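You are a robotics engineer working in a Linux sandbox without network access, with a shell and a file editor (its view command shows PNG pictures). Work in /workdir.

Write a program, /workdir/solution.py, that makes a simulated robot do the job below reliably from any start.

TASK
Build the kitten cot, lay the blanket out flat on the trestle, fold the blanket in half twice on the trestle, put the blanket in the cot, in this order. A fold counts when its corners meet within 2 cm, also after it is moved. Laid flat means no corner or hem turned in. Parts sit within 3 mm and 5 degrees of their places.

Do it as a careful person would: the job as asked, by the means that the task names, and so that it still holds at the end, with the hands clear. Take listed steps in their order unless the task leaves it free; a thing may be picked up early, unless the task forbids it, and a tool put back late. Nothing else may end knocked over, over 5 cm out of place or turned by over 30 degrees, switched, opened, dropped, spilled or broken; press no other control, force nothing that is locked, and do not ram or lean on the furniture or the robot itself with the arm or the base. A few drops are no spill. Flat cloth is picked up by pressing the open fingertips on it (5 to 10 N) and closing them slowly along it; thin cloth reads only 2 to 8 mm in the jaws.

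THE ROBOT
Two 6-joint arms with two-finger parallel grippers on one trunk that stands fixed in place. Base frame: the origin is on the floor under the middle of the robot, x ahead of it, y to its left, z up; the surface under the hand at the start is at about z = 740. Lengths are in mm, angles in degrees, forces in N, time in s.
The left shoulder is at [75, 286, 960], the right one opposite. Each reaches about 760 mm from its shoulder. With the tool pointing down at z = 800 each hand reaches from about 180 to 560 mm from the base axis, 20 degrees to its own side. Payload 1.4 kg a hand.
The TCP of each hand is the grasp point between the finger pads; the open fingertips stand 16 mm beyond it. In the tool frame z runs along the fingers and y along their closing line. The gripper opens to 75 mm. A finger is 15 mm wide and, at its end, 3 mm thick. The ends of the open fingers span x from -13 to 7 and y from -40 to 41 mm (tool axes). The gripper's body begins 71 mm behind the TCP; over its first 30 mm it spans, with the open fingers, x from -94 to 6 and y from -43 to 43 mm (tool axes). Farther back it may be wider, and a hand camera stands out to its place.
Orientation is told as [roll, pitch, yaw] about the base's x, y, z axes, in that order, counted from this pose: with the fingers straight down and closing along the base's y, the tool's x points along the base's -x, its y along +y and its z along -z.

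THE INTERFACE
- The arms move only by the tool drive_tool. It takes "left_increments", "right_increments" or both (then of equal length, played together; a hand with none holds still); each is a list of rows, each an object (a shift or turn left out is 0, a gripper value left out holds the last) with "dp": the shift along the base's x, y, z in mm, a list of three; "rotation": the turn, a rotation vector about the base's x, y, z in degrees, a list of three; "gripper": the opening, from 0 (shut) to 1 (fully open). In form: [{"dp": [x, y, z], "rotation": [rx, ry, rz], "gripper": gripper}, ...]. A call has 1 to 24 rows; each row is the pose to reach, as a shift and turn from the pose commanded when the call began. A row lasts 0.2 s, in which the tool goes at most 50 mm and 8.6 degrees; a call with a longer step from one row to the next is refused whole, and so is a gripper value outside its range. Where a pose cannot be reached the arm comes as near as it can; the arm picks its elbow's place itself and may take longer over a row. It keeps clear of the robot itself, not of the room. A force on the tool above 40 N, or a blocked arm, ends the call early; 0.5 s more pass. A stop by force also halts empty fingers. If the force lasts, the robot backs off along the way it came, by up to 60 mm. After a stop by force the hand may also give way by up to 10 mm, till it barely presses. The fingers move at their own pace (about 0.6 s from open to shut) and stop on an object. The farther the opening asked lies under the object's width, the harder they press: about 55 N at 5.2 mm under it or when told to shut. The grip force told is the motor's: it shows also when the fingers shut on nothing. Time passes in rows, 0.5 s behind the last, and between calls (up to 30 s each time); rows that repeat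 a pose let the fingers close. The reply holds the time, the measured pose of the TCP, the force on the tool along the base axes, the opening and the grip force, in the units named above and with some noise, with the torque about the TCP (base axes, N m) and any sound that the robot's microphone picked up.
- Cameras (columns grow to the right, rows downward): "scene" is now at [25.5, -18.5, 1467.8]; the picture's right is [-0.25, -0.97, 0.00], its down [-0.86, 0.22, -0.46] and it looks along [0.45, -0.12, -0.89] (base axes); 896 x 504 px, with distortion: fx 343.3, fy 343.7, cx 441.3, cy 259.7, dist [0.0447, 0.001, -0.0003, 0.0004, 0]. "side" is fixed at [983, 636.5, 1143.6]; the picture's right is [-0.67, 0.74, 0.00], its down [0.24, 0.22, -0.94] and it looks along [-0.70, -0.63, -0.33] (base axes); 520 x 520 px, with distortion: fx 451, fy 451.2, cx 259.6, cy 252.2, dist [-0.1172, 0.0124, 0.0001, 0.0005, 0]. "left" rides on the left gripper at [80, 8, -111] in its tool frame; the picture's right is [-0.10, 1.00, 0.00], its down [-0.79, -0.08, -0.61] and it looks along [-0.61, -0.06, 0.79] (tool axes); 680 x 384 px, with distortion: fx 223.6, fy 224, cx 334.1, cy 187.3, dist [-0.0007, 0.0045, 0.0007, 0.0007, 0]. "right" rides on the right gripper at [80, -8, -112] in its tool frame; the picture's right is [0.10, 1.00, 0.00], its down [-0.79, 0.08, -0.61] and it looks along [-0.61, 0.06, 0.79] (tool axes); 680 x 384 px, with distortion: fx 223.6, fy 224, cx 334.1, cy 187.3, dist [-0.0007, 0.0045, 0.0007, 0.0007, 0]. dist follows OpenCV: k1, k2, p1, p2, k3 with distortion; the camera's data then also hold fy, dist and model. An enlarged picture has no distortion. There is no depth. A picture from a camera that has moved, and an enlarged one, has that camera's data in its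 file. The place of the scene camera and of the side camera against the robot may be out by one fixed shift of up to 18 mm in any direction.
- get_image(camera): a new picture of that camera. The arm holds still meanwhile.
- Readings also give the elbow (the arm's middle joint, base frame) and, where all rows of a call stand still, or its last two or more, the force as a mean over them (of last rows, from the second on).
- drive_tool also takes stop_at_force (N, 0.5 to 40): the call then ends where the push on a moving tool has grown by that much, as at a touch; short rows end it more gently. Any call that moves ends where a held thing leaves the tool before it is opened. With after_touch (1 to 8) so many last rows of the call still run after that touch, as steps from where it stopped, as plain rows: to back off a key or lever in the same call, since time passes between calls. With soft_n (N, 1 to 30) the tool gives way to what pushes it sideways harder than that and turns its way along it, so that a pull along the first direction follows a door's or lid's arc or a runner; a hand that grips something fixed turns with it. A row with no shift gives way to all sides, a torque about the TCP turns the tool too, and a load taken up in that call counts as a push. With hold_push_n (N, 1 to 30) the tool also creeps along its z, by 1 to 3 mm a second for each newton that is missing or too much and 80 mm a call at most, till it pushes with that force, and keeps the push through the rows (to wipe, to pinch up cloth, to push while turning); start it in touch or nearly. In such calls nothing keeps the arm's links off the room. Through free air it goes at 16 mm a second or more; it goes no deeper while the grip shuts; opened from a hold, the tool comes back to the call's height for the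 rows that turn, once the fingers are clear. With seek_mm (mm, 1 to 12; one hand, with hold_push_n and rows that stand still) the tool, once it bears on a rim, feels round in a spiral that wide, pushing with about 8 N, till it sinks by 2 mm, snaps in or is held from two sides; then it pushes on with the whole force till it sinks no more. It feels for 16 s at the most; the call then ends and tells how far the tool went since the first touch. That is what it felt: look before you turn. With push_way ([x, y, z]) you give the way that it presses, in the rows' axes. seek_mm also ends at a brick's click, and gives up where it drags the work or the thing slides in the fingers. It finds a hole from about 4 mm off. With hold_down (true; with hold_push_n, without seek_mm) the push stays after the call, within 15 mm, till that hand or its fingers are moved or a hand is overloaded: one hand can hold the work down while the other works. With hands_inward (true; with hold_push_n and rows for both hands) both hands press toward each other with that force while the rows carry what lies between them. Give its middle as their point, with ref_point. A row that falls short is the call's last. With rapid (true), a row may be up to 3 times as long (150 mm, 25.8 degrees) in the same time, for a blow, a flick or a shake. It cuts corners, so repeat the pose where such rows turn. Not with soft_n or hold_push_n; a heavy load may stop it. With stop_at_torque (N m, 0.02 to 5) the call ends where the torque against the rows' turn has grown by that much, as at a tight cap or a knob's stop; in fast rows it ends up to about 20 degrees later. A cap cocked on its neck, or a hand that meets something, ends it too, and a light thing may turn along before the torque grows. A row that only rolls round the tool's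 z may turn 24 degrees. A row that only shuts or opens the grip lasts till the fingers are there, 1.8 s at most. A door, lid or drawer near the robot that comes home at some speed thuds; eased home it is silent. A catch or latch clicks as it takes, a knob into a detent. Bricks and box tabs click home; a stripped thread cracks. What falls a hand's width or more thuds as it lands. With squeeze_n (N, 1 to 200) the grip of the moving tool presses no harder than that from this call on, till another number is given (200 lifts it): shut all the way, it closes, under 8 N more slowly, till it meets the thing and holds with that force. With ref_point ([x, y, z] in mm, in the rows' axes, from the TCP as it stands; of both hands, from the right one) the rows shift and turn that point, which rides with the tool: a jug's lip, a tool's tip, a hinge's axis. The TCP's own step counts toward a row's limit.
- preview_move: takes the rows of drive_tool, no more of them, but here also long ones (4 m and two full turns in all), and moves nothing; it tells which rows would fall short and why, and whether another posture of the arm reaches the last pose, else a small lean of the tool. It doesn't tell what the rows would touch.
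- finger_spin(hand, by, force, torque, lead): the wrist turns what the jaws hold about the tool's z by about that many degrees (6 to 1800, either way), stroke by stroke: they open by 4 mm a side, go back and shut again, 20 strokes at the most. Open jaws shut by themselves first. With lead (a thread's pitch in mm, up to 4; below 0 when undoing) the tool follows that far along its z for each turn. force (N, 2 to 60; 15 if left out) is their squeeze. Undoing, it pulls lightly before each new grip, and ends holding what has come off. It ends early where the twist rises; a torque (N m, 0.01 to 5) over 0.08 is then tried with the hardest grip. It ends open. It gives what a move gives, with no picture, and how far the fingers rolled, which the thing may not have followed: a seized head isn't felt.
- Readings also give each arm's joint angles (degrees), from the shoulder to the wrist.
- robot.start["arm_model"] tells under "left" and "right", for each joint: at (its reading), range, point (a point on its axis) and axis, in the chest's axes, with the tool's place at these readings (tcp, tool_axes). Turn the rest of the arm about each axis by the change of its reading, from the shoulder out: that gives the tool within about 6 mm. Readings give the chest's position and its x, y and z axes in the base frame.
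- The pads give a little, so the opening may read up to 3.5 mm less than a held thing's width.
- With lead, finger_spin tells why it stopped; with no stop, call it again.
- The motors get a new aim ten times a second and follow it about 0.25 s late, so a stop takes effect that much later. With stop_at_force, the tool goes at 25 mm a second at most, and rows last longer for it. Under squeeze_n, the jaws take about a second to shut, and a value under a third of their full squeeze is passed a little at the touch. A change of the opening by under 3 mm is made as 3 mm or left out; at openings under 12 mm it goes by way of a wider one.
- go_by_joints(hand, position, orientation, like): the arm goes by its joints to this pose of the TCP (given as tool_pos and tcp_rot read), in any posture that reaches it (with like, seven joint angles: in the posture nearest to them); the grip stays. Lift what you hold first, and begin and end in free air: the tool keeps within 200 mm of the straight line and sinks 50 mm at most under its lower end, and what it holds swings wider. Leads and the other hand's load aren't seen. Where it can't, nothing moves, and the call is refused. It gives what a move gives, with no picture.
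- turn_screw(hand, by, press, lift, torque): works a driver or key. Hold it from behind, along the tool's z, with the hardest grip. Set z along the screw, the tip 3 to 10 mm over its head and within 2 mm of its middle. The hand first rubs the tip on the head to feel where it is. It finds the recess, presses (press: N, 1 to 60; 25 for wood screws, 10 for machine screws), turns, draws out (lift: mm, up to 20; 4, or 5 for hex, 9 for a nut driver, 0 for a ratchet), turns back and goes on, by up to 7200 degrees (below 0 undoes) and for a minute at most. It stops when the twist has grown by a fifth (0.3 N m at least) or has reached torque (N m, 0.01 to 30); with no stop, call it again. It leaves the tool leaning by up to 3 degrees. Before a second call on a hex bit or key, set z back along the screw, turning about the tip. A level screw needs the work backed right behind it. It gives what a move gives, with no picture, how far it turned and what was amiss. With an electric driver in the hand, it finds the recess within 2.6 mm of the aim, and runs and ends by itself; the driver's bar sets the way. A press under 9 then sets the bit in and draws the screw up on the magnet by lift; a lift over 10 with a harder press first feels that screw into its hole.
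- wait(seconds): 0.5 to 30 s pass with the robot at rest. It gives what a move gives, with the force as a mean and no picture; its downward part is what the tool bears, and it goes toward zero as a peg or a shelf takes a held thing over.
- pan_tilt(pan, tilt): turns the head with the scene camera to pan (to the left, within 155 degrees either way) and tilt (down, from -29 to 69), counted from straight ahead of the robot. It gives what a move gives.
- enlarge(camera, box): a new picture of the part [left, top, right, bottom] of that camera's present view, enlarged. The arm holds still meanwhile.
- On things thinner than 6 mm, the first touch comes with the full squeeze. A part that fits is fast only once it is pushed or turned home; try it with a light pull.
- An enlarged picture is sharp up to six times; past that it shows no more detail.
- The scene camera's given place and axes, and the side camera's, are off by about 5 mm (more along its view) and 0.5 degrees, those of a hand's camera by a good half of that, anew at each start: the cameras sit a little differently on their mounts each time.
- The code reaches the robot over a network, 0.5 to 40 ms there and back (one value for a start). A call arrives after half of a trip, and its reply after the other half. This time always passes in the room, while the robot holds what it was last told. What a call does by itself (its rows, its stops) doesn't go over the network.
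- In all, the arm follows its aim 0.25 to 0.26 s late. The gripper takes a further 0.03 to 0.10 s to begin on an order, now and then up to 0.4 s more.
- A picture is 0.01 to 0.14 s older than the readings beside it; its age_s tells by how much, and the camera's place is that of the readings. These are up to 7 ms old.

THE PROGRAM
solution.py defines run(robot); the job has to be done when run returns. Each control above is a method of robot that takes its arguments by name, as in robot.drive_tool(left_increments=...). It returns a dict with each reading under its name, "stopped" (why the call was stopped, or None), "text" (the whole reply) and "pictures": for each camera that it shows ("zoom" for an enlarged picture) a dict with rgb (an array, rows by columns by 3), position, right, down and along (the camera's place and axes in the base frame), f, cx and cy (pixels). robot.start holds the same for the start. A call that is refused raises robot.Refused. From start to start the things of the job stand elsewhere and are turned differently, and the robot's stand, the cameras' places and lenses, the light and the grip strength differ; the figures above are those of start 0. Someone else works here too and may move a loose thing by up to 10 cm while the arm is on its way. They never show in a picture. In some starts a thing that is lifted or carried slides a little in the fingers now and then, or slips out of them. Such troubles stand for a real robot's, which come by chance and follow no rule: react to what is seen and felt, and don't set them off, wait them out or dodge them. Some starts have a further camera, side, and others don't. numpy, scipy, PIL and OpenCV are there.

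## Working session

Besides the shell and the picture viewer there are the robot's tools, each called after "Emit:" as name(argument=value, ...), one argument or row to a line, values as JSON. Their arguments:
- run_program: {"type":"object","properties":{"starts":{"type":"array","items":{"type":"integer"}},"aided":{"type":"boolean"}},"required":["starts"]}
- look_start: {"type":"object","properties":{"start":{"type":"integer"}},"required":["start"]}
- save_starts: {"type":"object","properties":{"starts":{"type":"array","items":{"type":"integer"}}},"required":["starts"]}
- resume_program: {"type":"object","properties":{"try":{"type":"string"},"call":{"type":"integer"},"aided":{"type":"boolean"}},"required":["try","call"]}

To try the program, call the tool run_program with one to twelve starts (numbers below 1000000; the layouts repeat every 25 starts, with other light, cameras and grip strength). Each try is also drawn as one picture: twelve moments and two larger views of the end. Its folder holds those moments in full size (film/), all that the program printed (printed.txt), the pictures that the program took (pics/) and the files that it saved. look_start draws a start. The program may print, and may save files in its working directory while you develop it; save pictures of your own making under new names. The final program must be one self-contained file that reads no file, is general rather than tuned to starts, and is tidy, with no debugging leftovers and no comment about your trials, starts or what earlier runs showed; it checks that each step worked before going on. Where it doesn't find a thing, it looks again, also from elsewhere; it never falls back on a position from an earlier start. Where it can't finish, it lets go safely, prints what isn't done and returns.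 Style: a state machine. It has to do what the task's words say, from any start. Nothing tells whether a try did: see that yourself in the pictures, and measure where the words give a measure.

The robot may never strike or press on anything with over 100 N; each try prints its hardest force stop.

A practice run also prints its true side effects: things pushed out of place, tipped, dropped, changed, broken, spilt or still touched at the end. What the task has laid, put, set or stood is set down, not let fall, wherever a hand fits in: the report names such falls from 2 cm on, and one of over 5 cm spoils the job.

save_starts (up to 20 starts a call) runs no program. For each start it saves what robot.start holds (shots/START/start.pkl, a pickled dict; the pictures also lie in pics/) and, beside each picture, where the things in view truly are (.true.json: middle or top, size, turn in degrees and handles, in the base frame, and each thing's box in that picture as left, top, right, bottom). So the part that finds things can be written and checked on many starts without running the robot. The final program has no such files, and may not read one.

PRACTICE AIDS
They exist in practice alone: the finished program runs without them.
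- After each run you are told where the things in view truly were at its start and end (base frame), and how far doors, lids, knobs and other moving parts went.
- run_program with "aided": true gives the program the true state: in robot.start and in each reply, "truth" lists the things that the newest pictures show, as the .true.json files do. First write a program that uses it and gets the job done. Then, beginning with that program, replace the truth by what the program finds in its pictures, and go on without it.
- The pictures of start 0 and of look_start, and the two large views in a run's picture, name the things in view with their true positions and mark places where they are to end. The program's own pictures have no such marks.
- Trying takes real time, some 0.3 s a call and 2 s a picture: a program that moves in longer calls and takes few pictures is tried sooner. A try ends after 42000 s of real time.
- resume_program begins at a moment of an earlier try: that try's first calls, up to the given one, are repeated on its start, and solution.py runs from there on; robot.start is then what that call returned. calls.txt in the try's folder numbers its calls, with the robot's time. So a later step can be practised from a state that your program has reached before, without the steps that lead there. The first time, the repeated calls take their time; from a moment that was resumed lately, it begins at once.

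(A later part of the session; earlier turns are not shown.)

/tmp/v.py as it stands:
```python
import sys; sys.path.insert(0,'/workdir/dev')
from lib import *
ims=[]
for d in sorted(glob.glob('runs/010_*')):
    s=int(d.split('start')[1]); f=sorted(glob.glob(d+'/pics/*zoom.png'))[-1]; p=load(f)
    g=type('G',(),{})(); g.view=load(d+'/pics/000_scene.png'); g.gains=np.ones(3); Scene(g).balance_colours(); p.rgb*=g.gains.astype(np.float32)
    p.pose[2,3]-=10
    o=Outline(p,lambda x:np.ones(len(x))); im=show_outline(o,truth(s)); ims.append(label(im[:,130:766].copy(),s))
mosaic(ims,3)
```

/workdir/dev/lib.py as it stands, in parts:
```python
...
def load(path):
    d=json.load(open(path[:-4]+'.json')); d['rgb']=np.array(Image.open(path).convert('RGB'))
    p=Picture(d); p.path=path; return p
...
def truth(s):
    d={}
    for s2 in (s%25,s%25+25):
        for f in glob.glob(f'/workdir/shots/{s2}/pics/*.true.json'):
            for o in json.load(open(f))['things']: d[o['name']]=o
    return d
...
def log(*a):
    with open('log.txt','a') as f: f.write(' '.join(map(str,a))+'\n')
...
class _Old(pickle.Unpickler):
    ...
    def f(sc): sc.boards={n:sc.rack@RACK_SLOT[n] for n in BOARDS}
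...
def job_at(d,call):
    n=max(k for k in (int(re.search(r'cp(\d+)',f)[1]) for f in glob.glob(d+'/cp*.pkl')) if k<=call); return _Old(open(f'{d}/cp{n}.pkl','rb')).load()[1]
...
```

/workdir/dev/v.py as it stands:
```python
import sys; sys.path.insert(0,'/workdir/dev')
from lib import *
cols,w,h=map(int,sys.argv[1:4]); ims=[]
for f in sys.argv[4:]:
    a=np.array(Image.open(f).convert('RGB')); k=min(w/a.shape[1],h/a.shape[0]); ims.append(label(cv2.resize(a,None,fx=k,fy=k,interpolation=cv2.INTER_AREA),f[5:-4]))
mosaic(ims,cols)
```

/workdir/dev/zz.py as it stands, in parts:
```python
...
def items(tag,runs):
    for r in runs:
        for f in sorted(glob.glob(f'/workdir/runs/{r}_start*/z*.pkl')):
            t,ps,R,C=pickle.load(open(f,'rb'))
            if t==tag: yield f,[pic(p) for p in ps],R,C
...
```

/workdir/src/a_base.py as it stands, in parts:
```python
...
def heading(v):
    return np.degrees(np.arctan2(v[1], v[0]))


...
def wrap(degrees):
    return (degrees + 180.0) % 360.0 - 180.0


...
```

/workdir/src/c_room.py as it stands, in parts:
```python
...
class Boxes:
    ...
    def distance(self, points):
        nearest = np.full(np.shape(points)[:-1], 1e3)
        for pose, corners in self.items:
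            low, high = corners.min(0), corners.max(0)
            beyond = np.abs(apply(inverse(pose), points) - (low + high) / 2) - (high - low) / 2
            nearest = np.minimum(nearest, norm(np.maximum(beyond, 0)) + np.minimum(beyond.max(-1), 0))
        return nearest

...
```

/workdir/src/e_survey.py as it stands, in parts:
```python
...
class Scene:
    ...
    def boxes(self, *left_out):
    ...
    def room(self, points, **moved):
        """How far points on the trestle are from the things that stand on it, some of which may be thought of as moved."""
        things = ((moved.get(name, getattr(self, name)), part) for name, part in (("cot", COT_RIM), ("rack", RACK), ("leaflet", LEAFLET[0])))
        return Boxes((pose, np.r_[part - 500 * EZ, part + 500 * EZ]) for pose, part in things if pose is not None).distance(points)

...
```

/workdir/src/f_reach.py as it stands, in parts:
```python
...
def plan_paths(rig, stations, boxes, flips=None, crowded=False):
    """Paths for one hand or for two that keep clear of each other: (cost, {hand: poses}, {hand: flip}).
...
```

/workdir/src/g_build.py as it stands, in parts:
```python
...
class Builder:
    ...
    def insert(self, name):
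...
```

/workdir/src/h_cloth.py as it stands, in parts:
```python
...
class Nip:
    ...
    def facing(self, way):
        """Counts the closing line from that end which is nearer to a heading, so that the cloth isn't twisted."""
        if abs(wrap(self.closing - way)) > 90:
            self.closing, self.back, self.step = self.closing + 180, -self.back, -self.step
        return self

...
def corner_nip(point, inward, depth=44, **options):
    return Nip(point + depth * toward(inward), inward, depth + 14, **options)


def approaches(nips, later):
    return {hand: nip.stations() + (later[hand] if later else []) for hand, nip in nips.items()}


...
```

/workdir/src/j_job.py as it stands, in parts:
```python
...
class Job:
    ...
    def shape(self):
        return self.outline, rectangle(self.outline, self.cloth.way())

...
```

```bash
cd /workdir; cat src/c_room.py; grep -n "def job_at" -A14 dev/lib.py | cut -c1-240; grep -n "class Ideal" -A30 dev/lib.py | cut -c1-200
```

```text
# ---------------------------------------------------------------- clearances

class Boxes:
    """A set of obstacles, each given as a pose and the points that it spans there."""

    def __init__(self, items):
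        self.items = list(items)

    def __add__(self, other):
        return Boxes(self.items + other.items)

    def distance(self, points):
        nearest = np.full(np.shape(points)[:-1], 1e3)
        for pose, corners in self.items:
            low, high = corners.min(0), corners.max(0)
            beyond = np.abs(apply(inverse(pose), points) - (low + high) / 2) - (high - low) / 2
            nearest = np.minimum(nearest, norm(np.maximum(beyond, 0)) + np.minimum(beyond.max(-1), 0))
        return nearest

    def solids(self):
        return [apply(pose, corners) for pose, corners in self.items]


BEAM = block((-100, 160), (-402, 402), (840, 900))
BODY = [block((-100, 175), (-415, 415), (822, 912)), block((-90, 0), (-45, 45), (0, 1600)), block((-90, 80), (-80, 100), (1430, 1600))]
TABLE_TOP = Boxes([(np.eye(4), block((-2000, 2000), (-2000, 2000), (0, TABLE_Z)))])
FINGER_BALLS = np.array([(0, 2, 11, 5), (-5, 3, -2, 8), (-5, 6, -24, 11), (-28, 5, -20, 9),
                         (-8, 11, -48, 14), (-45, 11, -46, 14), (-82, 11, -52, 14)], float)
HAND_BALLS = np.array([(-15, 25, -78, 22), (-15, -25, -78, 22), (-73, 25, -80, 25), (-73, -25, -80, 25),
                       (-44, 0, -115, 34), (-50, 0, -166, 44), (86, 0, -120, 22), (40, 0, -120, 12)], float)
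LINK_BALLS = np.array([(0, 0.25, 0, 36), (0, 0.45, 0, 36), (0, 0.65, 0, 38), (0, 0.83, 0, 43), (1, 0, 0, 48),
                       (1, 0.14, 30, 48), (1, 0.28, 48, 52), (1, 0.47, 35, 40), (1, 0.65, 22, 33),
                       (1, 0.82, 11, 33), (2, 0, 0, 45), (2, 0.85, 45, 34)])


def hand_balls(gap):
    return np.concatenate([HAND_BALLS] + [(FINGER_BALLS + (0, gap / 2, 0, 0)) * (1, s, 1, 1) for s in (-1, 1)])


def arm_balls(hand, joints, gap=75.0, load=(), fingers=True):
    """Centres and radii of balls that cover the arm, its hand and a load (balls in the tool's frame)."""
    points, pose = arm_points(hand, joints)
    local = np.r_[hand_balls(gap) if fingers else HAND_BALLS, np.reshape(load, (-1, 4))]
    link, share = LINK_BALLS[:, 0].astype(int), LINK_BALLS[:, 1:2]
    spans = np.diff(points, axis=-2)[..., link, :]
    crooks = np.cross(unit(spans), about(2, np.radians(joints[..., :1]))[..., 1])
    centres = points[..., link, :] + share * spans + LINK_BALLS[:, 2:3] * crooks
    return np.concatenate([centres, apply(pose, local[:, :3])], -2), np.r_[LINK_BALLS[:, 3], local[:, 3]]


def clearance(balls, boxes):
    return (boxes.distance(balls[0]) - balls[1]).min(-1)


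def between(first, second):
    """The least distance between two sets of balls."""
    distances = norm(first[0][..., :, None, :] - second[0][..., None, :, :])
    return (distances - first[1][:, None] - second[1]).min((-1, -2))


def sight(eye, points, balls):
    """For each point, by how much the line of sight to it passes the balls."""
    rays, centres = unit(points - eye), balls[0] - eye
    along = np.clip(rays @ np.swapaxes(centres, -1, -2), 40, norm(points - eye)[..., None])
    return (norm(centres[..., None, :, :] - along[..., None] * rays[..., None, :]) - balls[1]).min(-1)


def shade(picture, balls, grow=0.0):
    """The pixels that balls hide."""
    mask = np.zeros(picture.size[::-1], np.uint8)
    ahead = (balls[0] - picture.eye) @ picture.pose[:3, 2] > balls[1] + grow + 10
    for centre, radius in zip(balls[0][ahead], balls[1][ahead]):
        ray = unit(centre - picture.eye)
        across = unit(np.cross(ray, picture.pose[:3, 0] + 0.01))
        rim = Rotation.from_rotvec(np.outer(np.arange(12) * np.pi / 6, ray)).apply(across * (radius + grow))
        cv2.fillConvexPoly(mask, hull_of(picture, centre + rim)[1].astype(np.int32), 1)
    return mask.view(bool)
289:def job_at(d,call):
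290-    n=max(k for k in (int(re.search(r'cp(\d+)',f)[1]) for f in glob.glob(d+'/cp*.pkl')) if k<=call); return _Old(open(f'{d}/cp{n}.pkl','rb')).load()[1]
291-class Still:
292-    """hands out recorded pictures"""
293-    def __init__(s,S,zoom=None,scene=None): s.S,s.z,s.s=S,zoom,scene
294-    def _p(s,n):
295-        f=s.S[n][0]; d=json.load(open(f[:-4]+'.json')); d['rgb']=np.array(Image.open(f).convert('RGB')); return d
296-    def enlarge(s,**k): return {'pictures':{'zoom':s._p(s.z)}}
297-    def get_image(s,**k): return {'pictures':{'scene':s._p(s.s)}}
298-
299-def setq(k): [(P if a in P else Q).update({a:b}) for a,b in k.items()]
300-def mid(robot,run,call):
301-    d=f'/workdir/runs/{run}_start{start_no()}'; g,*o=_Old(open(f'{d}/cp{call}.pkl','rb')).load(); g.robot=robot; robot.t=g.reading['t']; robot.n=call; open('start.pkl','wb').write(open(d+'/start.pkl','rb').read())
302-    robot.start['pictures']={'scene':0,'left':0,'right':0,**pickle.load(open(d+'/start.pkl','rb'))['pictures']}; return o
303-def try_lay(robot,run,call,**k):
153:class Ideal:
154-    """offline robot: goes exactly where told"""
155-    class Refused(Exception): pass
156-    def __init__(s,pan=-4):
157-        s.P={h:rest_pose(h,2) for h in HANDS}; s.G={h:75. for h in HANDS}; s.t=0; s.rows=[]
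158-        a=turn(EZ,pan)@turn(EY,55)
159-        s.start=s.r(); s.start['pictures']={'scene':dict(rgb=np.zeros((504,896,3)),position=[27,-3,1468],right=-a[:,1],down=-a[:,2],along=a[:,0],f=343,cx=448,cy=252)}
160-        for h in HANDS:
161-            R=s.P[h][:3,:3]; sd=SIDE[h]; s.start['pictures'][h]=dict(rgb=np.zeros((384,680,3)),position=apply(s.P[h],(80,8*sd,-111)),right=R@[-.1*sd,1,0],down=R@[-.79,-.08*sd,-.61],along=R@[-.61,-
162-    def r(s):
163-        d={'stopped':None,'t':s.t,'text':''}
164-        for h in HANDS:
165-            d[h+'_tool_pos']=s.P[h][:3,3].copy(); d[h+'_tcp_rot']=Rotation.from_matrix(s.P[h][:3,:3]@DOWN).as_euler('xyz',True); d[h+'_finger_gap']=max(s.G[h],8); d[h+'_contact_force']=[0,0,0]
166-        return d
167-    def drive_tool(s,**k):
168-        for h in HANDS:
169-            if h+'_increments' in k:
170-                rows=k[h+'_increments']; P=s.P[h]; n=len(rows)
171-                for row in rows:
172-                    s.P[h]=frame(turn(row.get('rotation',[0,0,0]))@P[:3,:3],P[:3,3]+row['dp']); s.G[h]=row.get('gripper',s.G[h]/75)*75; s.rows.append((h,s.P[h]))
173-        s.t+=0.2*n+0.5
174-        return s.r()
175-def offline(s):
176-    L=pickle.load(open('/workdir/dev/layouts.pkl','rb'))[s]
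177-    g=Rig(Ideal(heading(L['table'][:3,0])-4)); sc=Scene(g)
178-    sc.table,sc.table_size,sc.cot,sc.rack,sc.leaflet=L['table'],np.array([740.,1380]),L['cot'],L['rack'],L['leaflet']
179-    sc.boards={n:sc.rack@RACK_SLOT[n] for n in BOARDS}; sc.expect_blanket(truth(s)['blanket']['corners'])
180-    return g,sc
181-def sub(f,a,b):
182-    f='/workdir/src/'+[x for x in os.listdir('/workdir/src') if x.startswith(f)][0]; s=open(f).read(); assert s.count(a)==1,(f,s.count(a),a); open(f,'w').write(s.replace(a,b))
183-def prepared(robot):
```

```bash
cd /workdir; cat > dev/near.py <<'EOF'
import sys; sys.path.insert(0,'/workdir/dev')
from lib import *
for d in sorted(glob.glob(f'/workdir/runs/{sys.argv[1]}_start*')):
    L=open(d+'/log.txt').read()
    for m in re.finditer(r'\[(\d+) t=[^\]]*\] STATE FOLD_ONCE(.*?)FOLD1 \[[^\]]*\] ([^\n]*)',L,re.S):
        j=job_at(d,int(m[1])); o,c=j.shape(); b=j.scene.body
        print(d[-3:],m[1],'spot',int(j.cloth.spot[0,3]),'x',c[[3,0,2,1],0].astype(int),'body',b.distance(c[[3,0]]+120*EZ).astype(int),'leaf',j.scene.room(c[[2,1]],cot=None,rack=None).astype(int),'flap',[int(float(x)) for x in re.findall(r'flap \w+ ([\d.]+)',m[2])],m[3])
EOF
python3 dev/near.py 128
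python3 - <<'EOF'
import sys; sys.path.insert(0,'/workdir/dev')
from lib import *
j=job_at('/workdir/runs/128_start223',243); c=j.cloth
print(j.scene.body.items[0][0][:3,3])
for hand,side,y in (('right',-1,-150),('right',-1,-260),('right',-1,-400),('left',1,110),('left',1,260),('left',1,370)):
    row=[]
    for dist in (20,30,40,50,60,80):
        x=175+j.scene.body.items[0][0][0,3]+dist
        n=corner_nip(np.array([x,y,740.]),-45*side,44).facing(0)
        cost,paths,fl=plan_paths(j.rig,approaches({hand:n},None),j.scene.boxes('table','blanket','cot','rack'))
        row.append('%d:%.1f'%(dist,cost)+(' z%s cl%d f%d'%(paths[hand][1][:2,2].round(1),wrap(2*heading(paths[hand][1][:3,1]))/2,fl[hand]) if paths else ''))
    print(hand,y,' | '.join(row))
EOF
```

```text
119 263 spot 452 x [259 226 647 620] body [81 47] leaf [154 123] flap [24, 34] A [14, -5, 18] B [4, 0, 23]
121 231 spot 441 x [226 218 623 614] body [55 47] leaf [ 81 140] flap [28, 34] A [19, -3, 22] B [-1, 6, 13]
121 303 spot 441 x [233 243 628 633] body [62 72] leaf [ 79 115] flap [21, 23] A [13, -7, 22] B [1, 8, 11]
121 387 spot 441 x [261 236 659 626] body [90 66] leaf [ 45 142] flap [24, 21] A [14, 4, 12] B [1, 10, 10]
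200 311 spot 446 x [252 214 641 605] body [71 33] leaf [ 48 213] flap [23, 43] A [13, -2, 11] B [6, -7, 23]
207 255 spot 470 x [296 274 690 668] body [101  80] leaf [65 71] flap [23, 23] A [11, -3, 9] B [2, 6, 8]
207 328 spot 470 x [290 276 687 659] body [95 81] leaf [66 80] flap [24, 19] A [18, 5, 8] B [5, 8, 8]
207 571 spot 470 x [291 268 688 650] body [96 73] leaf [58 92] flap [25, 19] A [20, -1, 13] B [10, 9, 8]
211 258 spot 462 x [251 260 640 655] body [68 77] leaf [123 155] flap [21, 24] A [18, -6, 20] B [8, 4, 8]
211 376 spot 462 x [247 282 641 672] body [64 99] leaf [140 132] flap [23, 23] A [13, -13, 14] B [8, -1, 8]
211 446 spot 462 x [276 281 671 677] body [93 97] leaf [100 135] flap [22, 25] A [14, -3, 9] B [4, 1, 8]
211 526 spot 462 x [284 273 677 669] body [101  89] leaf [102 142] flap [22, 23] A [14, -4, 9] B [5, 4, 7]
213 212 spot 458 x [268 254 655 646] body [88 74] leaf [ 42 100] flap [21, 23] A [14, -4, 17] B [6, -5, 17]
213 366 spot 458 x [264 235 656 628] body [83 55] leaf [ 35 125] flap [24, 28] A [18, 17, 3] B [14, -2, 14]
213 437 spot 458 x [280 274 681 666] body [100  94] leaf [28 83] flap [26, 25] A [17, 13, 4] B [11, -2, 7]
213 541 spot 458 x [251 257 643 657] body [70 77] leaf [59 80] flap [21, 26] A [13, -5, 9] B [4, 1, 8]
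216 344 spot 456 x [271 256 672 644] body [92 77] leaf [ 27 110] flap [25, 18] A [10, 0, 9] B [9, 3, 12]
216 446 spot 456 x [265 260 655 654] body [86 81] leaf [48 89] flap [21, 23] A [14, -3, 9] B [6, 2, 15]
216 586 spot 456 x [271 261 663 656] body [92 82] leaf [38 95] flap [22, 23] A [9, -4, 10] B [8, 4, 7]
217 346 spot 425 x [216 232 602 622] body [48 64] leaf [ 33 291] flap [29, 22] A [19, -7, 15] B [7, 3, 9]
217 436 spot 425 x [203 209 598 603] body [34 41] leaf [ 37 291] flap [49, 38] A [11, -93, 16] B [-48, 3, 9]
217 534 spot 425 x [177 224 567 614] body [ 8 55] leaf [ 67 254] flap [65, 28] A [65, -9, 11] B [-10, 14, 10]
220 333 spot 453 x [236 232 632 626] body [65 61] leaf [ 97 144] flap [24, 25] A [15, -11, 17] B [5, 4, 19]
220 406 spot 453 x [254 267 647 665] body [83 96] leaf [ 84 107] flap [23, 25] A [14, -4, 18] B [4, 2, 8]
220 477 spot 453 x [247 217 642 612] body [76 46] leaf [ 85 167] flap [22, 34] A [15, 9, 15] B [2, 16, 15]
220 575 spot 453 x [238 266 635 666] body [67 95] leaf [98 95] flap [24, 23] A [12, -11, 16] B [9, 9, 14]
223 243 spot 408 x [211 180 600 566] body [31  0] leaf [243  31] flap [50, 70] A [53, 3, 9] B [-33, -135, 15]
223 388 spot 408 x [227 180 608 559] body [47  0] leaf [242  37] flap [31, 70] A [30, 9, 10] B [-12, -129, 23]
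223 541 spot 408 x [212 181 604 566] body [31  0] leaf [243  30] flap [51, 70] A [-1, -88, 20] B [-8, -119, 15]
224 348 spot 400 x [192 217 587 605] body [26 51] leaf [ 11 168] flap [54, 30] A [18, -13, 9] B [11, 0, 9]
224 466 spot 400 x [188 189 582 583] body [22 25] leaf [ 19 209] flap [57, 55] A [22, -97, 21] B [-6, -78, 23]
[ 5.5  4.1 -1.9]
right -150 20:8.6 z[-0.2  0.4] cl24 f0 | 30:4.2 z[-0.3  0.3] cl45 f0 | 40:2.5 z[-0.3  0.3] cl45 f0 | 50:1.8 z[-0.3  0.3] cl45 f0 | 60:1.2 z[-0.2  0.2] cl45 f0 | 80:0.5 z[-0.1  0.1] cl44 f0
right -260 20:7.9 z[-0.2  0.4] cl25 f0 | 30:4.0 z[-0.3  0.3] cl45 f0 | 40:2.6 z[-0.3  0.3] cl45 f0 | 50:1.8 z[-0.3  0.3] cl45 f0 | 60:1.2 z[-0.2  0.2] cl45 f0 | 80:0.5 z[-0.1  0.1] cl45 f0
right -400 20:10.6 z[-0.4  0. ] cl85 f0 | 30:7.4 z[-0.4  0.1] cl75 f0 | 40:5.8 z[-0.4  0.1] cl75 f0 | 50:4.0 z[-0.3  0.1] cl65 f0 | 60:2.7 z[-0.3  0.1] cl65 f0 | 80:1.0 z[-0.1  0.1] cl55 f0
left 110 20:8.8 z[-0.4 -0. ] cl-75 f1 | 30:4.2 z[-0.3 -0.3] cl-44 f1 | 40:2.5 z[-0.3 -0.3] cl-44 f1 | 50:1.8 z[-0.3 -0.3] cl-44 f1 | 60:1.2 z[-0.2 -0.2] cl-44 f1 | 80:0.5 z[-0.1 -0.1] cl-44 f1
left 260 20:7.9 z[-0.2 -0.4] cl-24 f1 | 30:4.0 z[-0.3 -0.3] cl-44 f1 | 40:2.6 z[-0.3 -0.3] cl-44 f1 | 50:1.8 z[-0.3 -0.3] cl-44 f1 | 60:1.2 z[-0.2 -0.2] cl-44 f1 | 80:0.5 z[-0.1 -0.1] cl-44 f1
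left 370 20:7.5 z[-0.2 -0.4] cl-24 f1 | 30:4.0 z[-0.3 -0.3] cl-44 f1 | 40:2.5 z[-0.3 -0.3] cl-44 f1 | 50:1.9 z[-0.3 -0.3] cl-44 f1 | 60:1.3 z[-0.2 -0.2] cl-44 f1 | 80:0.5 z[-0.1 -0.1] cl-44 f1
```

```bash
cd /workdir; awk '/^\[189 /,/^\[243 .*STATE FOLD/' runs/128_start223/log.txt | cut -c1-200; echo; awk '/^\[41[0-9] .*STATE SPREAD/,/STATE FOLD/' runs/128_start217/log.txt | cut -c1-200; awk '/^\[51[0-9] .*STATE SPREAD/,/STATE FOLD/' runs/128_start217/log.txt | cut -c1-200; echo;  awk '/^\[43[0-9] /,/STATE FOLD/' runs/128_start224/log.txt | cut -c1-200; grep -n "def tips" -A32 src/e_survey.py | cut -c1-200
```

```text
[189 t=331.8 r=887] blanket 0.81 TRUE [[519, 379, 743], [343, 349, 750], [280, -149, 756], [585, -132, 745]] 0.79 d030_blanket.jpg
checkpoint 189
[189 t=331.8 r=887] STATE SPREAD 
[191 t=339.5 r=898] pressed [(array([-0.4,  0.9, -0. ]), array([ 0.1, -0.1, -1. ])), (array([-2.2, -0.9, -3.1]), array([ 0.4,  0.3, -0.9]))] 
[195 t=343.6 r=923] pinched [('l', 2.8, array([ 4,  8, 39])), ('r', 3.8, array([ 4, -8, 39]))] CORNER [[2, 6, 0]] CORNER [[-5, -6, 0]] d031_pinched.jpg
[197 t=348.7 r=946] taut 503.51 480.30 
[202 t=366.5 r=1032] laid [array([264, 351, 753]), array([ 268, -119,  751])] 190.00 [array([190, 246, 391]), array([ 189, -246,  391])] 
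[203 t=366.5 r=1033] blanket 0.65 TRUE [[270, 342, 753], [587, 348, 743], [564, -162, 746], [273, -116, 751]] 0.84 d032_blanket.jpg
checkpoint 205
[205 t=376.1 r=1081] STATE INSPECT 
[207 t=378.8 r=1084] blanket 0.88 TRUE [[282, 367, 752], [581, 351, 743], [561, -163, 747], [295, -141, 749]] 0.85 d033_blanket.jpg
[207 t=378.8 r=1084] misfit [330.6 517.5 343.8 519.6] 9.83 [2.1 3.1 3.5 0.7] 
checkpoint 207
[207 t=378.8 r=1084] STATE SPREAD 
[209 t=384.5 r=1093] pressed [(array([-1.8, -0.1, -0.9]), array([ 0.2, -0.2, -1. ])), (array([-3.2, -0.8, -3.6]), array([ 0.3,  0.3, -0.9]))] 
[213 t=388.4 r=1113] pinched [('l', 4.2, array([ 8,  7, 38])), ('r', 2.4, array([ 7, -8, 40]))] CORNER [[1, 9, 3]] CORNER [[-3, -2, 12]] d034_pinched.jpg
[216 t=394.3 r=1139] taut 547.34 498.65 
[220 t=410.7 r=1225] laid [array([292, 356, 852]), array([ 300, -128,  854])] 190.00 [array([190, 255, 400]), array([ 190, -255,  400])] 
[221 t=410.7 r=1226] blanket 0.60 TRUE [[574, 360, 746], [297, 344, 851], [304, -122, 866], [579, -148, 743]] 0.75 d035_blanket.jpg
checkpoint 223
[223 t=415.1 r=1237] STATE INSPECT 
[225 t=417.2 r=1240] blanket 0.87 TRUE [[574, 360, 746], [273, 356, 756], [287, -146, 757], [579, -148, 743]] 0.85 d036_blanket.jpg
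[225 t=417.2 r=1240] misfit [345.3 514.6 351.6 507. ] 27.19 [4.2 7.2 2.  8.4] 
checkpoint 225
[225 t=417.2 r=1240] STATE SPREAD 
[227 t=423.1 r=1248] pressed [(array([-1.7, -0. , -0.9]), array([ 0.2, -0.2, -1. ])), (array([-3.4, -0.1, -3.6]), array([ 0.4,  0.3, -0.9]))] 
[231 t=427.0 r=1268] pinched [('l', 3.5, array([ 5,  7, 37])), ('r', 5.9, array([  3, -10,  38]))] CORNER [[1, 6, 0]] CORNER [[-5, -6, 1]] d037_pinched.jpg
[233 t=431.9 r=1287] taut 501.98 478.59 
[238 t=449.9 r=1375] laid [array([264, 357, 759]), array([ 263, -125,  752])] 190.00 [array([190, 245, 390]), array([ 189, -245,  390])] 
[239 t=449.9 r=1376] blanket 0.68 TRUE [[269, 350, 755], [604, 335, 749], [570, -176, 748], [266, -119, 752]] 0.87 d038_blanket.jpg
checkpoint 241
[241 t=455.3 r=1400] STATE INSPECT 
[243 t=457.9 r=1403] blanket 1.02 TRUE [[214, 358, 753], [603, 336, 749], [570, -176, 748], [181, -137, 756]] 0.99 d039_blanket.jpg
[243 t=457.9 r=1403] misfit [387.5 518.9 389.5 510.5] 10.05 [7.2 2.5 1.4 1.7] 
FOLD0 [387 518 389 510] [10  3  2  4] [16  8  9 13] 0.99
checkpoint 243
[243 t=457.9 r=1403] STATE FOLD_ONCE 

[418 t=790.8 r=2765] STATE SPREAD 
[420 t=797.4 r=2776] pressed [(array([-1.1, -0.4,  1.1]), array([ 0.4, -0.2, -0.9])), (array([-1.5,  0.8,  0.2]), array([ 0.3,  0.1, -0.9]))] 
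[424 t=801.3 r=2794] pinched [('l', 2.6, array([ 3, 11, 38])), ('r', 3.8, array([  6, -10,  38]))] CORNER [[0, 16, -4]] CORNER [[-9, -7, -3]] d059_pinched.jpg
[426 t=806.4 r=2815] taut 514.57 489.93 
[431 t=824.5 r=2900] laid [array([272, 234, 756]), array([ 268, -241,  752])] 205.00 [array([204, 250, 396]), array([ 204, -250,  396])] 
[432 t=824.5 r=2901] blanket 0.73 TRUE [[271, 219, 751], [600, 254, 743], [607, -264, 743], [281, -234, 748]] 0.89 d060_blanket.jpg
checkpoint 434
[434 t=829.5 r=2922] STATE INSPECT 
[436 t=831.6 r=2925] blanket 1.03 TRUE [[208, 239, 743], [600, 254, 743], [607, -264, 743], [213, -265, 750]] 1.00 d061_blanket.jpg
[436 t=831.6 r=2925] misfit [393.9 520.2 395.3 516.9] 9.01 [3.1 2.4 3.4 7.1] 
FOLD0 [393 520 395 516] [6 1 1 6] [10  3  3  3] 1.0
checkpoint 436
[436 t=831.6 r=2925] STATE FOLD_ONCE 
[514 t=986.5 r=3655] STATE SPREAD 
[516 t=992.4 r=3665] pressed [(array([-0.9, -0.9,  2.9]), array([ 0.4, -0.3, -0.9])), (array([-1.3,  0.4, -0. ]), array([ 0.2,  0.2, -1. ]))] 
[520 t=996.2 r=3691] pinched [('l', 4.3, array([ 7,  7, 39])), ('r', 3.6, array([ 8, -2, 37]))] CORNER [[0, -13, -6]] CORNER [[-8, 12, -2]] d075_pinched.jpg
[522 t=1001.2 r=3718] taut 502.37 475.02 
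[527 t=1019.3 r=3824] laid [array([273, 228, 753]), array([ 265, -235,  751])] 205.00 [array([205, 243, 389]), array([ 204, -243,  389])] 
[528 t=1019.3 r=3825] blanket 0.68 TRUE [[569, 286, 743], [280, 243, 752], [276, -251, 750], [622, -226, 743]] 0.86 d076_blanket.jpg
checkpoint 530
[530 t=1028.2 r=3872] STATE INSPECT 
[534 t=1030.4 r=3877] blanket 1.02 TRUE [[568, 286, 743], [181, 241, 733], [227, -257, 749], [620, -226, 743]] 0.99 d077_blanket.jpg
[534 t=1030.4 r=3877] misfit [392.  517.4 393.  508.8] 9.01 [6.1 2.3 3.7 5.5] 
FOLD0 [392 517 392 508] [7 2 3 1] [ 9  3  3 -7] 0.99
checkpoint 534
[534 t=1030.4 r=3877] STATE FOLD_ONCE 

[431 t=820.8 r=2718] pressed [(array([ 0.4, -2.1,  3.6]), array([ 0.5, -0.1, -0.9]))] 
[434 t=824.9 r=2737] pinched [('l', 2.4, array([ 1, 17, 36]))] CORNER [[3, 6, 0]] d062_pinched.jpg
[440 t=834.2 r=2777] taut 644.23 610.61 
[444 t=850.8 r=2858] laid [array([257, 113, 755]), array([ 253, -424,  754])] 195.00 [array([195, 269, 346]), array([ 194, -269,  346])] 
[445 t=850.8 r=2859] blanket 0.43 TRUE [[264, 105, 756], [535, -99, 745], [293, -441, 750], [521, -307, 743]] 0.52 d063_blanket.jpg
[445 t=850.8 r=2859] trade right [ 514.2 -301.6  744. ] 0.69 5.50 
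[450 t=864.6 r=2943] pressed [(array([-2.1, -1.5, -1.7]), array([ 0.,  0., -1.]))] 
[453 t=868.5 r=2969] pinched [('r', 5.9, array([10, -1, 39]))] CORNER [[-3, 3, 2]] d064_pinched.jpg
[456 t=874.5 r=3000] taut 542.59 493.98 
[461 t=892.4 r=3092] laid [array([261,  86, 759]), array([ 239, -403,  749])] 195.00 [array([195, 252, 398]), array([ 195, -252,  398])] 
[462 t=892.4 r=3093] blanket 0.70 TRUE [[267, 78, 760], [598, 67, 743], [587, -437, 743], [243, -400, 751]] 0.89 d065_blanket.jpg
checkpoint 464
[464 t=901.8 r=3131] STATE INSPECT 
[466 t=904.5 r=3134] blanket 1.03 TRUE [[193, 82, 743], [586, 79, 745], [588, -435, 743], [199, -418, 760]] 1.00 d066_blanket.jpg
[466 t=904.5 r=3134] misfit [394.1 515.2 394.8 514.4] 6.30 [7.2 3.8 1.5 5.3] 
FOLD0 [394 515 394 514] [10  0  1  4] [20  3  5  3] 1.0
checkpoint 466
[466 t=904.5 r=3134] STATE FOLD_ONCE 
57:    def tips(self):
58-        """The points where the outline sticks out, the most corner-like first."""
59-        points, tips = self.points, []
60-        bend = turning(points, 12)
61-        for index in np.flatnonzero((bend == ndimage.maximum_filter1d(bend, 21, mode="wrap")) & (bend > 35)):
62-            near = (index + np.arange(-4, 5)) % len(points)
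63-            tips.append(Tip(points, near[np.argmax(turning(points, 4)[near])]))
64-        return sorted(tips, key=lambda tip: -tip.score)
65-
66-    def follow(self, old, part, guess):
67-        """The slide, near a guess, that lays a part of an older outline onto this one where it borders on the trestle."""
68-        bare = sample(colour_masks(self.picture)["green"].astype(np.float32), self.picture.pixels(self.points + 6 * self.outward)) > 0.5
69-        for reach in (60, 40, 25, 15, 8, 4, 3, 3):
70-            points, outward = apply(guess, old.points[part]), old.outward[part] @ guess[:3, :3].T
71-            offsets, middle = self.points - points[:, None], points.mean(0)
72-            faces = bare & (np.abs(np.cross(offsets, outward[:, None])[..., 2]) < 1.3) & (outward @ self.outward.T > 0.85)
73-            misses = np.where(faces, (offsets * outward[:, None]).sum(-1), 1e6)
74-            misses = misses[np.arange(len(points)), np.abs(misses).argmin(1)]
75-            slopes = np.c_[outward[:, :2], np.radians(np.cross(points - middle, outward)[:, 2])]
76-            weighted = slopes.T / (1 + (misses / reach) ** 2) ** 2
77-            x, y, angle = np.linalg.solve(weighted @ slopes + np.eye(3), weighted @ misses)
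78-            guess = shift(middle + (x, y, 0)) @ frame(turn(EZ, angle)) @ shift(-middle) @ guess
79-        trace("follow", apply(guess, old.points[part].mean(0)) - old.points[part].mean(0), heading(guess[:3, 0]), np.linalg.eigvalsh(weighted @ slopes))
80-        if np.linalg.eigvalsh(weighted @ slopes)[0] < 4:
81-            raise Unseen("too little of the blanket's hem is in sight")
82-        return guess
83-
84-    def hem(self, corner, goal):
85-        """For what share of 30 cm a hem can be followed from a corner toward a point, on the trestle or on other layers."""
86-        along, runs = unit(at_height(goal - corner, 0)), np.arange(30, 330, 5)
87-        red = np.log(cv2.GaussianBlur(self.picture.rgb[..., 0], (0, 0), 1.2) + 5)
88-        strip = sample(red, self.picture.pixels(corner + runs[:, None, None] * along + np.arange(-122, 123)[:, None] * np.cross(EZ, along)))
89-        steps = ndimage.maximum_filter1d(np.clip(np.abs(strip[:, 4:] - strip[:, :-4]) / 0.03 - 1, 0, 1), 7, 1)
```

```bash
cd /workdir; grep -n "LEAFLET\|FOOT_LINE" src/*.py | cut -c1-220; grep -n "def find_leaflet" -A32 src/e_survey.py | cut -c1-200; python3 - <<'EOF'
import sys; sys.path.insert(0,'/workdir/dev')
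from lib import *
print([ (k,v) for k,v in truth(23).items() if 'leaf' in k or 'instr' in k])
L=pickle.load(open('/workdir/dev/layouts.pkl','rb'))
for s in range(25):
    l=L[s]; f=lambda p:'(%d,%d,%d)'%(p[0,3],p[1,3],heading(p[:3,0]))
    print(s,'table',f(l['table']),'leaf',f(l['leaflet']) if l['leaflet'] is not None else None,'cot',f(l['cot']),'rack',f(l['rack']))
EOF
rm -f /tmp/m.png; ls shots/23/pics shots/24/pics shots/17/pics; python3 dev/v.py 2 900 510 shots/23/pics/*scene.png start0/pics/000_side.png shots/3/pics/*scene.png shots/24/pics/*scene.png
```

```text
src/b_shapes.py:38:LEAFLET = [np.array([(x, y, z) for x in (-210, 210) for y, z in ((0, 0), (3, 0), (133, 265), (136, 265))], float)]
src/b_shapes.py:39:FOOT_LINE = block(np.linspace(-210, 210, 15), [0], [0])
src/e_survey.py:140:        things = ((moved.get(name, getattr(self, name)), part) for name, part in (("cot", COT_RIM), ("rack", RACK), ("leaflet", LEAFLET[0])))
src/e_survey.py:199:        picture.hidden |= fill(picture, [apply(pose, solid) for pose, solid in ((self.rack, RACK), (self.leaflet, LEAFLET[0]))
src/e_survey.py:264:        return [] if self.leaflet is None else [apply(self.leaflet, LEAFLET[0] * (1.04, 1.1, 1.03) + (0, -8, 0))]
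src/e_survey.py:302:        pose, score = search_shape(view, LEAFLET, self.evidence("white", ["cloth"]), self.places(25, 130), yaws)
src/e_survey.py:304:            pose, support = fit_shape([(view, colourless(view), LEAFLET)], pose, (40, 12), STANDING)
src/j_job.py:142:        if leaflet is not None and spot.distance(apply(leaflet, FOOT_LINE)).min() < 40 and astray(scene.leaflet, leaflet, FOOT_LINE) < 10:
299:    def find_leaflet(self):
300-        view = self.rig.view
301-        yaws = heading(self.table[:3, 0]) - 90 + np.arange(-48, 49, 8)
302-        pose, score = search_shape(view, LEAFLET, self.evidence("white", ["cloth"]), self.places(25, 130), yaws)
303-        if score > 0.4:
304-            pose, support = fit_shape([(view, colourless(view), LEAFLET)], pose, (40, 12), STANDING)
305-            trace("leaflet", pose[:3, 3], heading(pose[:3, 0]), score, support)
306-            self.leaflet = pose
307-
308-    def find_rack(self, names):
309-        """Finds the rack by the boards that still stand in it."""
310-        parts = [apply(RACK_SLOT[name], part) for name in names for part in BOARDS[name]]
311-        hidden = [apply(pose, part) for name, pose in self.boards.items() if name not in names for part in BOARDS[name]]
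312-        view = self.rig.view
313-        evidence = self.evidence("white", ["cloth"], hidden + self.behind_leaflet())
314-        evidence *= fill(view, [apply(self.table, block(*[(-s / 2 + 8, s / 2 - 8) for s in self.table_size], [0]))])
315-        places = self.places(14, 60)
316-        near = cv2.dilate(opened(evidence > 0, 2).view(np.uint8), np.ones((31, 31), np.uint8))
317-        places = places[sample(near, view.pixels(places + 50 * EZ)) > 0]
318-        if not len(places):
319-            return False
320-        pose, score = search_shape(view, parts, evidence, places, np.arange(0, 360, 6))
321-        picture = self.rig.close_up(apply(pose, np.concatenate(parts)), 8)
322-        pose, support = fit_shape([(picture, colourless(picture), parts)], pose, (14, 5), ((0.2, 0.2, 4), (15, 15, 1)))
323-        trace("rack", pose[:3, 3], heading(pose[:3, 0]), score, support)
324-        if support > 0.55:
325-            self.rack = pose
326-            self.boards.update({name: pose @ RACK_SLOT[name] for name in names})
327-        return support > 0.55
328-
329-    def seek_rack(self, names):
330-        for which in range(len(RESTS)):
331-            if which:
[('cot leaflet', {'name': 'cot leaflet', 'centre': [660.0, -123.0, 873.0], 'size': [420.0, 193.0, 265.0], 'yaw': -97.0, 'tilt': 0, 'foot_top_z': [740.0, 1005.0], 'box': [-28, 228, 205, 393]})]
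0 table (530,0,0) leaf (662,127,-98) cot (385,-420,-89) rack (361,267,15)
1 table (580,-50,0) leaf (685,-4,-87) cot (435,-470,-89) rack (481,313,25)
2 table (630,-100,0) leaf (771,95,-78) cot (485,-520,-89) rack (424,256,17)
3 table (481,410,45) leaf (530,490,-52) cot (675,11,-45) rack (75,596,55)
4 table (580,-50,0) leaf (709,96,-100) cot (435,-470,-89) rack (482,224,-26)
5 table (580,50,0) leaf (715,262,-99) cot (435,-370,-89) rack (448,310,25)
6 table (516,375,45) leaf (614,445,-31) cot (711,-25,-45) rack (199,565,63)
7 table (580,-150,0) leaf (724,-31,-92) cot (435,-570,-89) rack (391,199,-13)
8 table (516,375,45) leaf (467,633,-44) cot (711,-25,-45) rack (219,612,15)
9 table (580,-150,0) leaf (672,-100,-73) cot (435,-570,-89) rack (366,221,12)
10 table (530,0,0) leaf (640,111,-76) cot (385,-420,-89) rack (460,438,-6)
11 table (630,-100,0) leaf (780,-78,-79) cot (485,-520,-89) rack (538,232,7)
12 table (630,-100,0) leaf (717,29,-83) cot (485,-520,-89) rack (437,207,12)
13 table (580,50,0) leaf (691,18,-79) cot (435,-370,-89) rack (387,411,19)
14 table (580,-50,0) leaf (640,44,-75) cot (435,-470,-89) rack (435,356,6)
15 table (630,-100,0) leaf (716,-55,-81) cot (485,-520,-89) rack (529,290,-15)
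16 table (580,50,0) leaf (686,26,-88) cot (435,-370,-89) rack (414,336,-15)
17 table (580,50,0) leaf (634,247,-84) cot (435,-370,-89) rack (443,362,29)
18 table (580,-50,0) leaf (655,-74,-82) cot (435,-470,-89) rack (532,385,-5)
19 table (580,-250,0) leaf (686,-158,-73) cot (435,-670,-89) rack (392,171,-29)
20 table (630,-100,0) leaf (731,30,-95) cot (485,-520,-89) rack (459,215,-1)
21 table (580,-150,0) leaf (727,-3,-86) cot (435,-570,-89) rack (460,125,-9)
22 table (580,50,0) leaf (662,50,-81) cot (435,-370,-89) rack (478,340,3)
23 table (530,-150,0) leaf (572,-112,-97) cot (385,-570,-89) rack (434,256,13)
24 table (530,-100,0) leaf (585,-29,-77) cot (385,-520,-89) rack (368,227,-10)
shots/17/pics:
000_left.json
000_left.png
000_left.true.json
000_right.json
000_right.png
000_right.true.json
000_scene.json
000_scene.png
000_scene.true.json
000_side.json
000_side.png
000_side.true.json

shots/23/pics:
000_left.json
000_left.png
000_left.true.json
000_right.json
000_right.png
000_right.true.json
000_scene.json
000_scene.png
000_scene.true.json
000_side.json
000_side.png
000_side.true.json

shots/24/pics:
000_left.json
000_left.png
000_left.true.json
000_right.json
000_right.png
000_right.true.json
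000_scene.json
000_scene.png
000_scene.true.json
000_side.json
000_side.png
000_side.true.json
```

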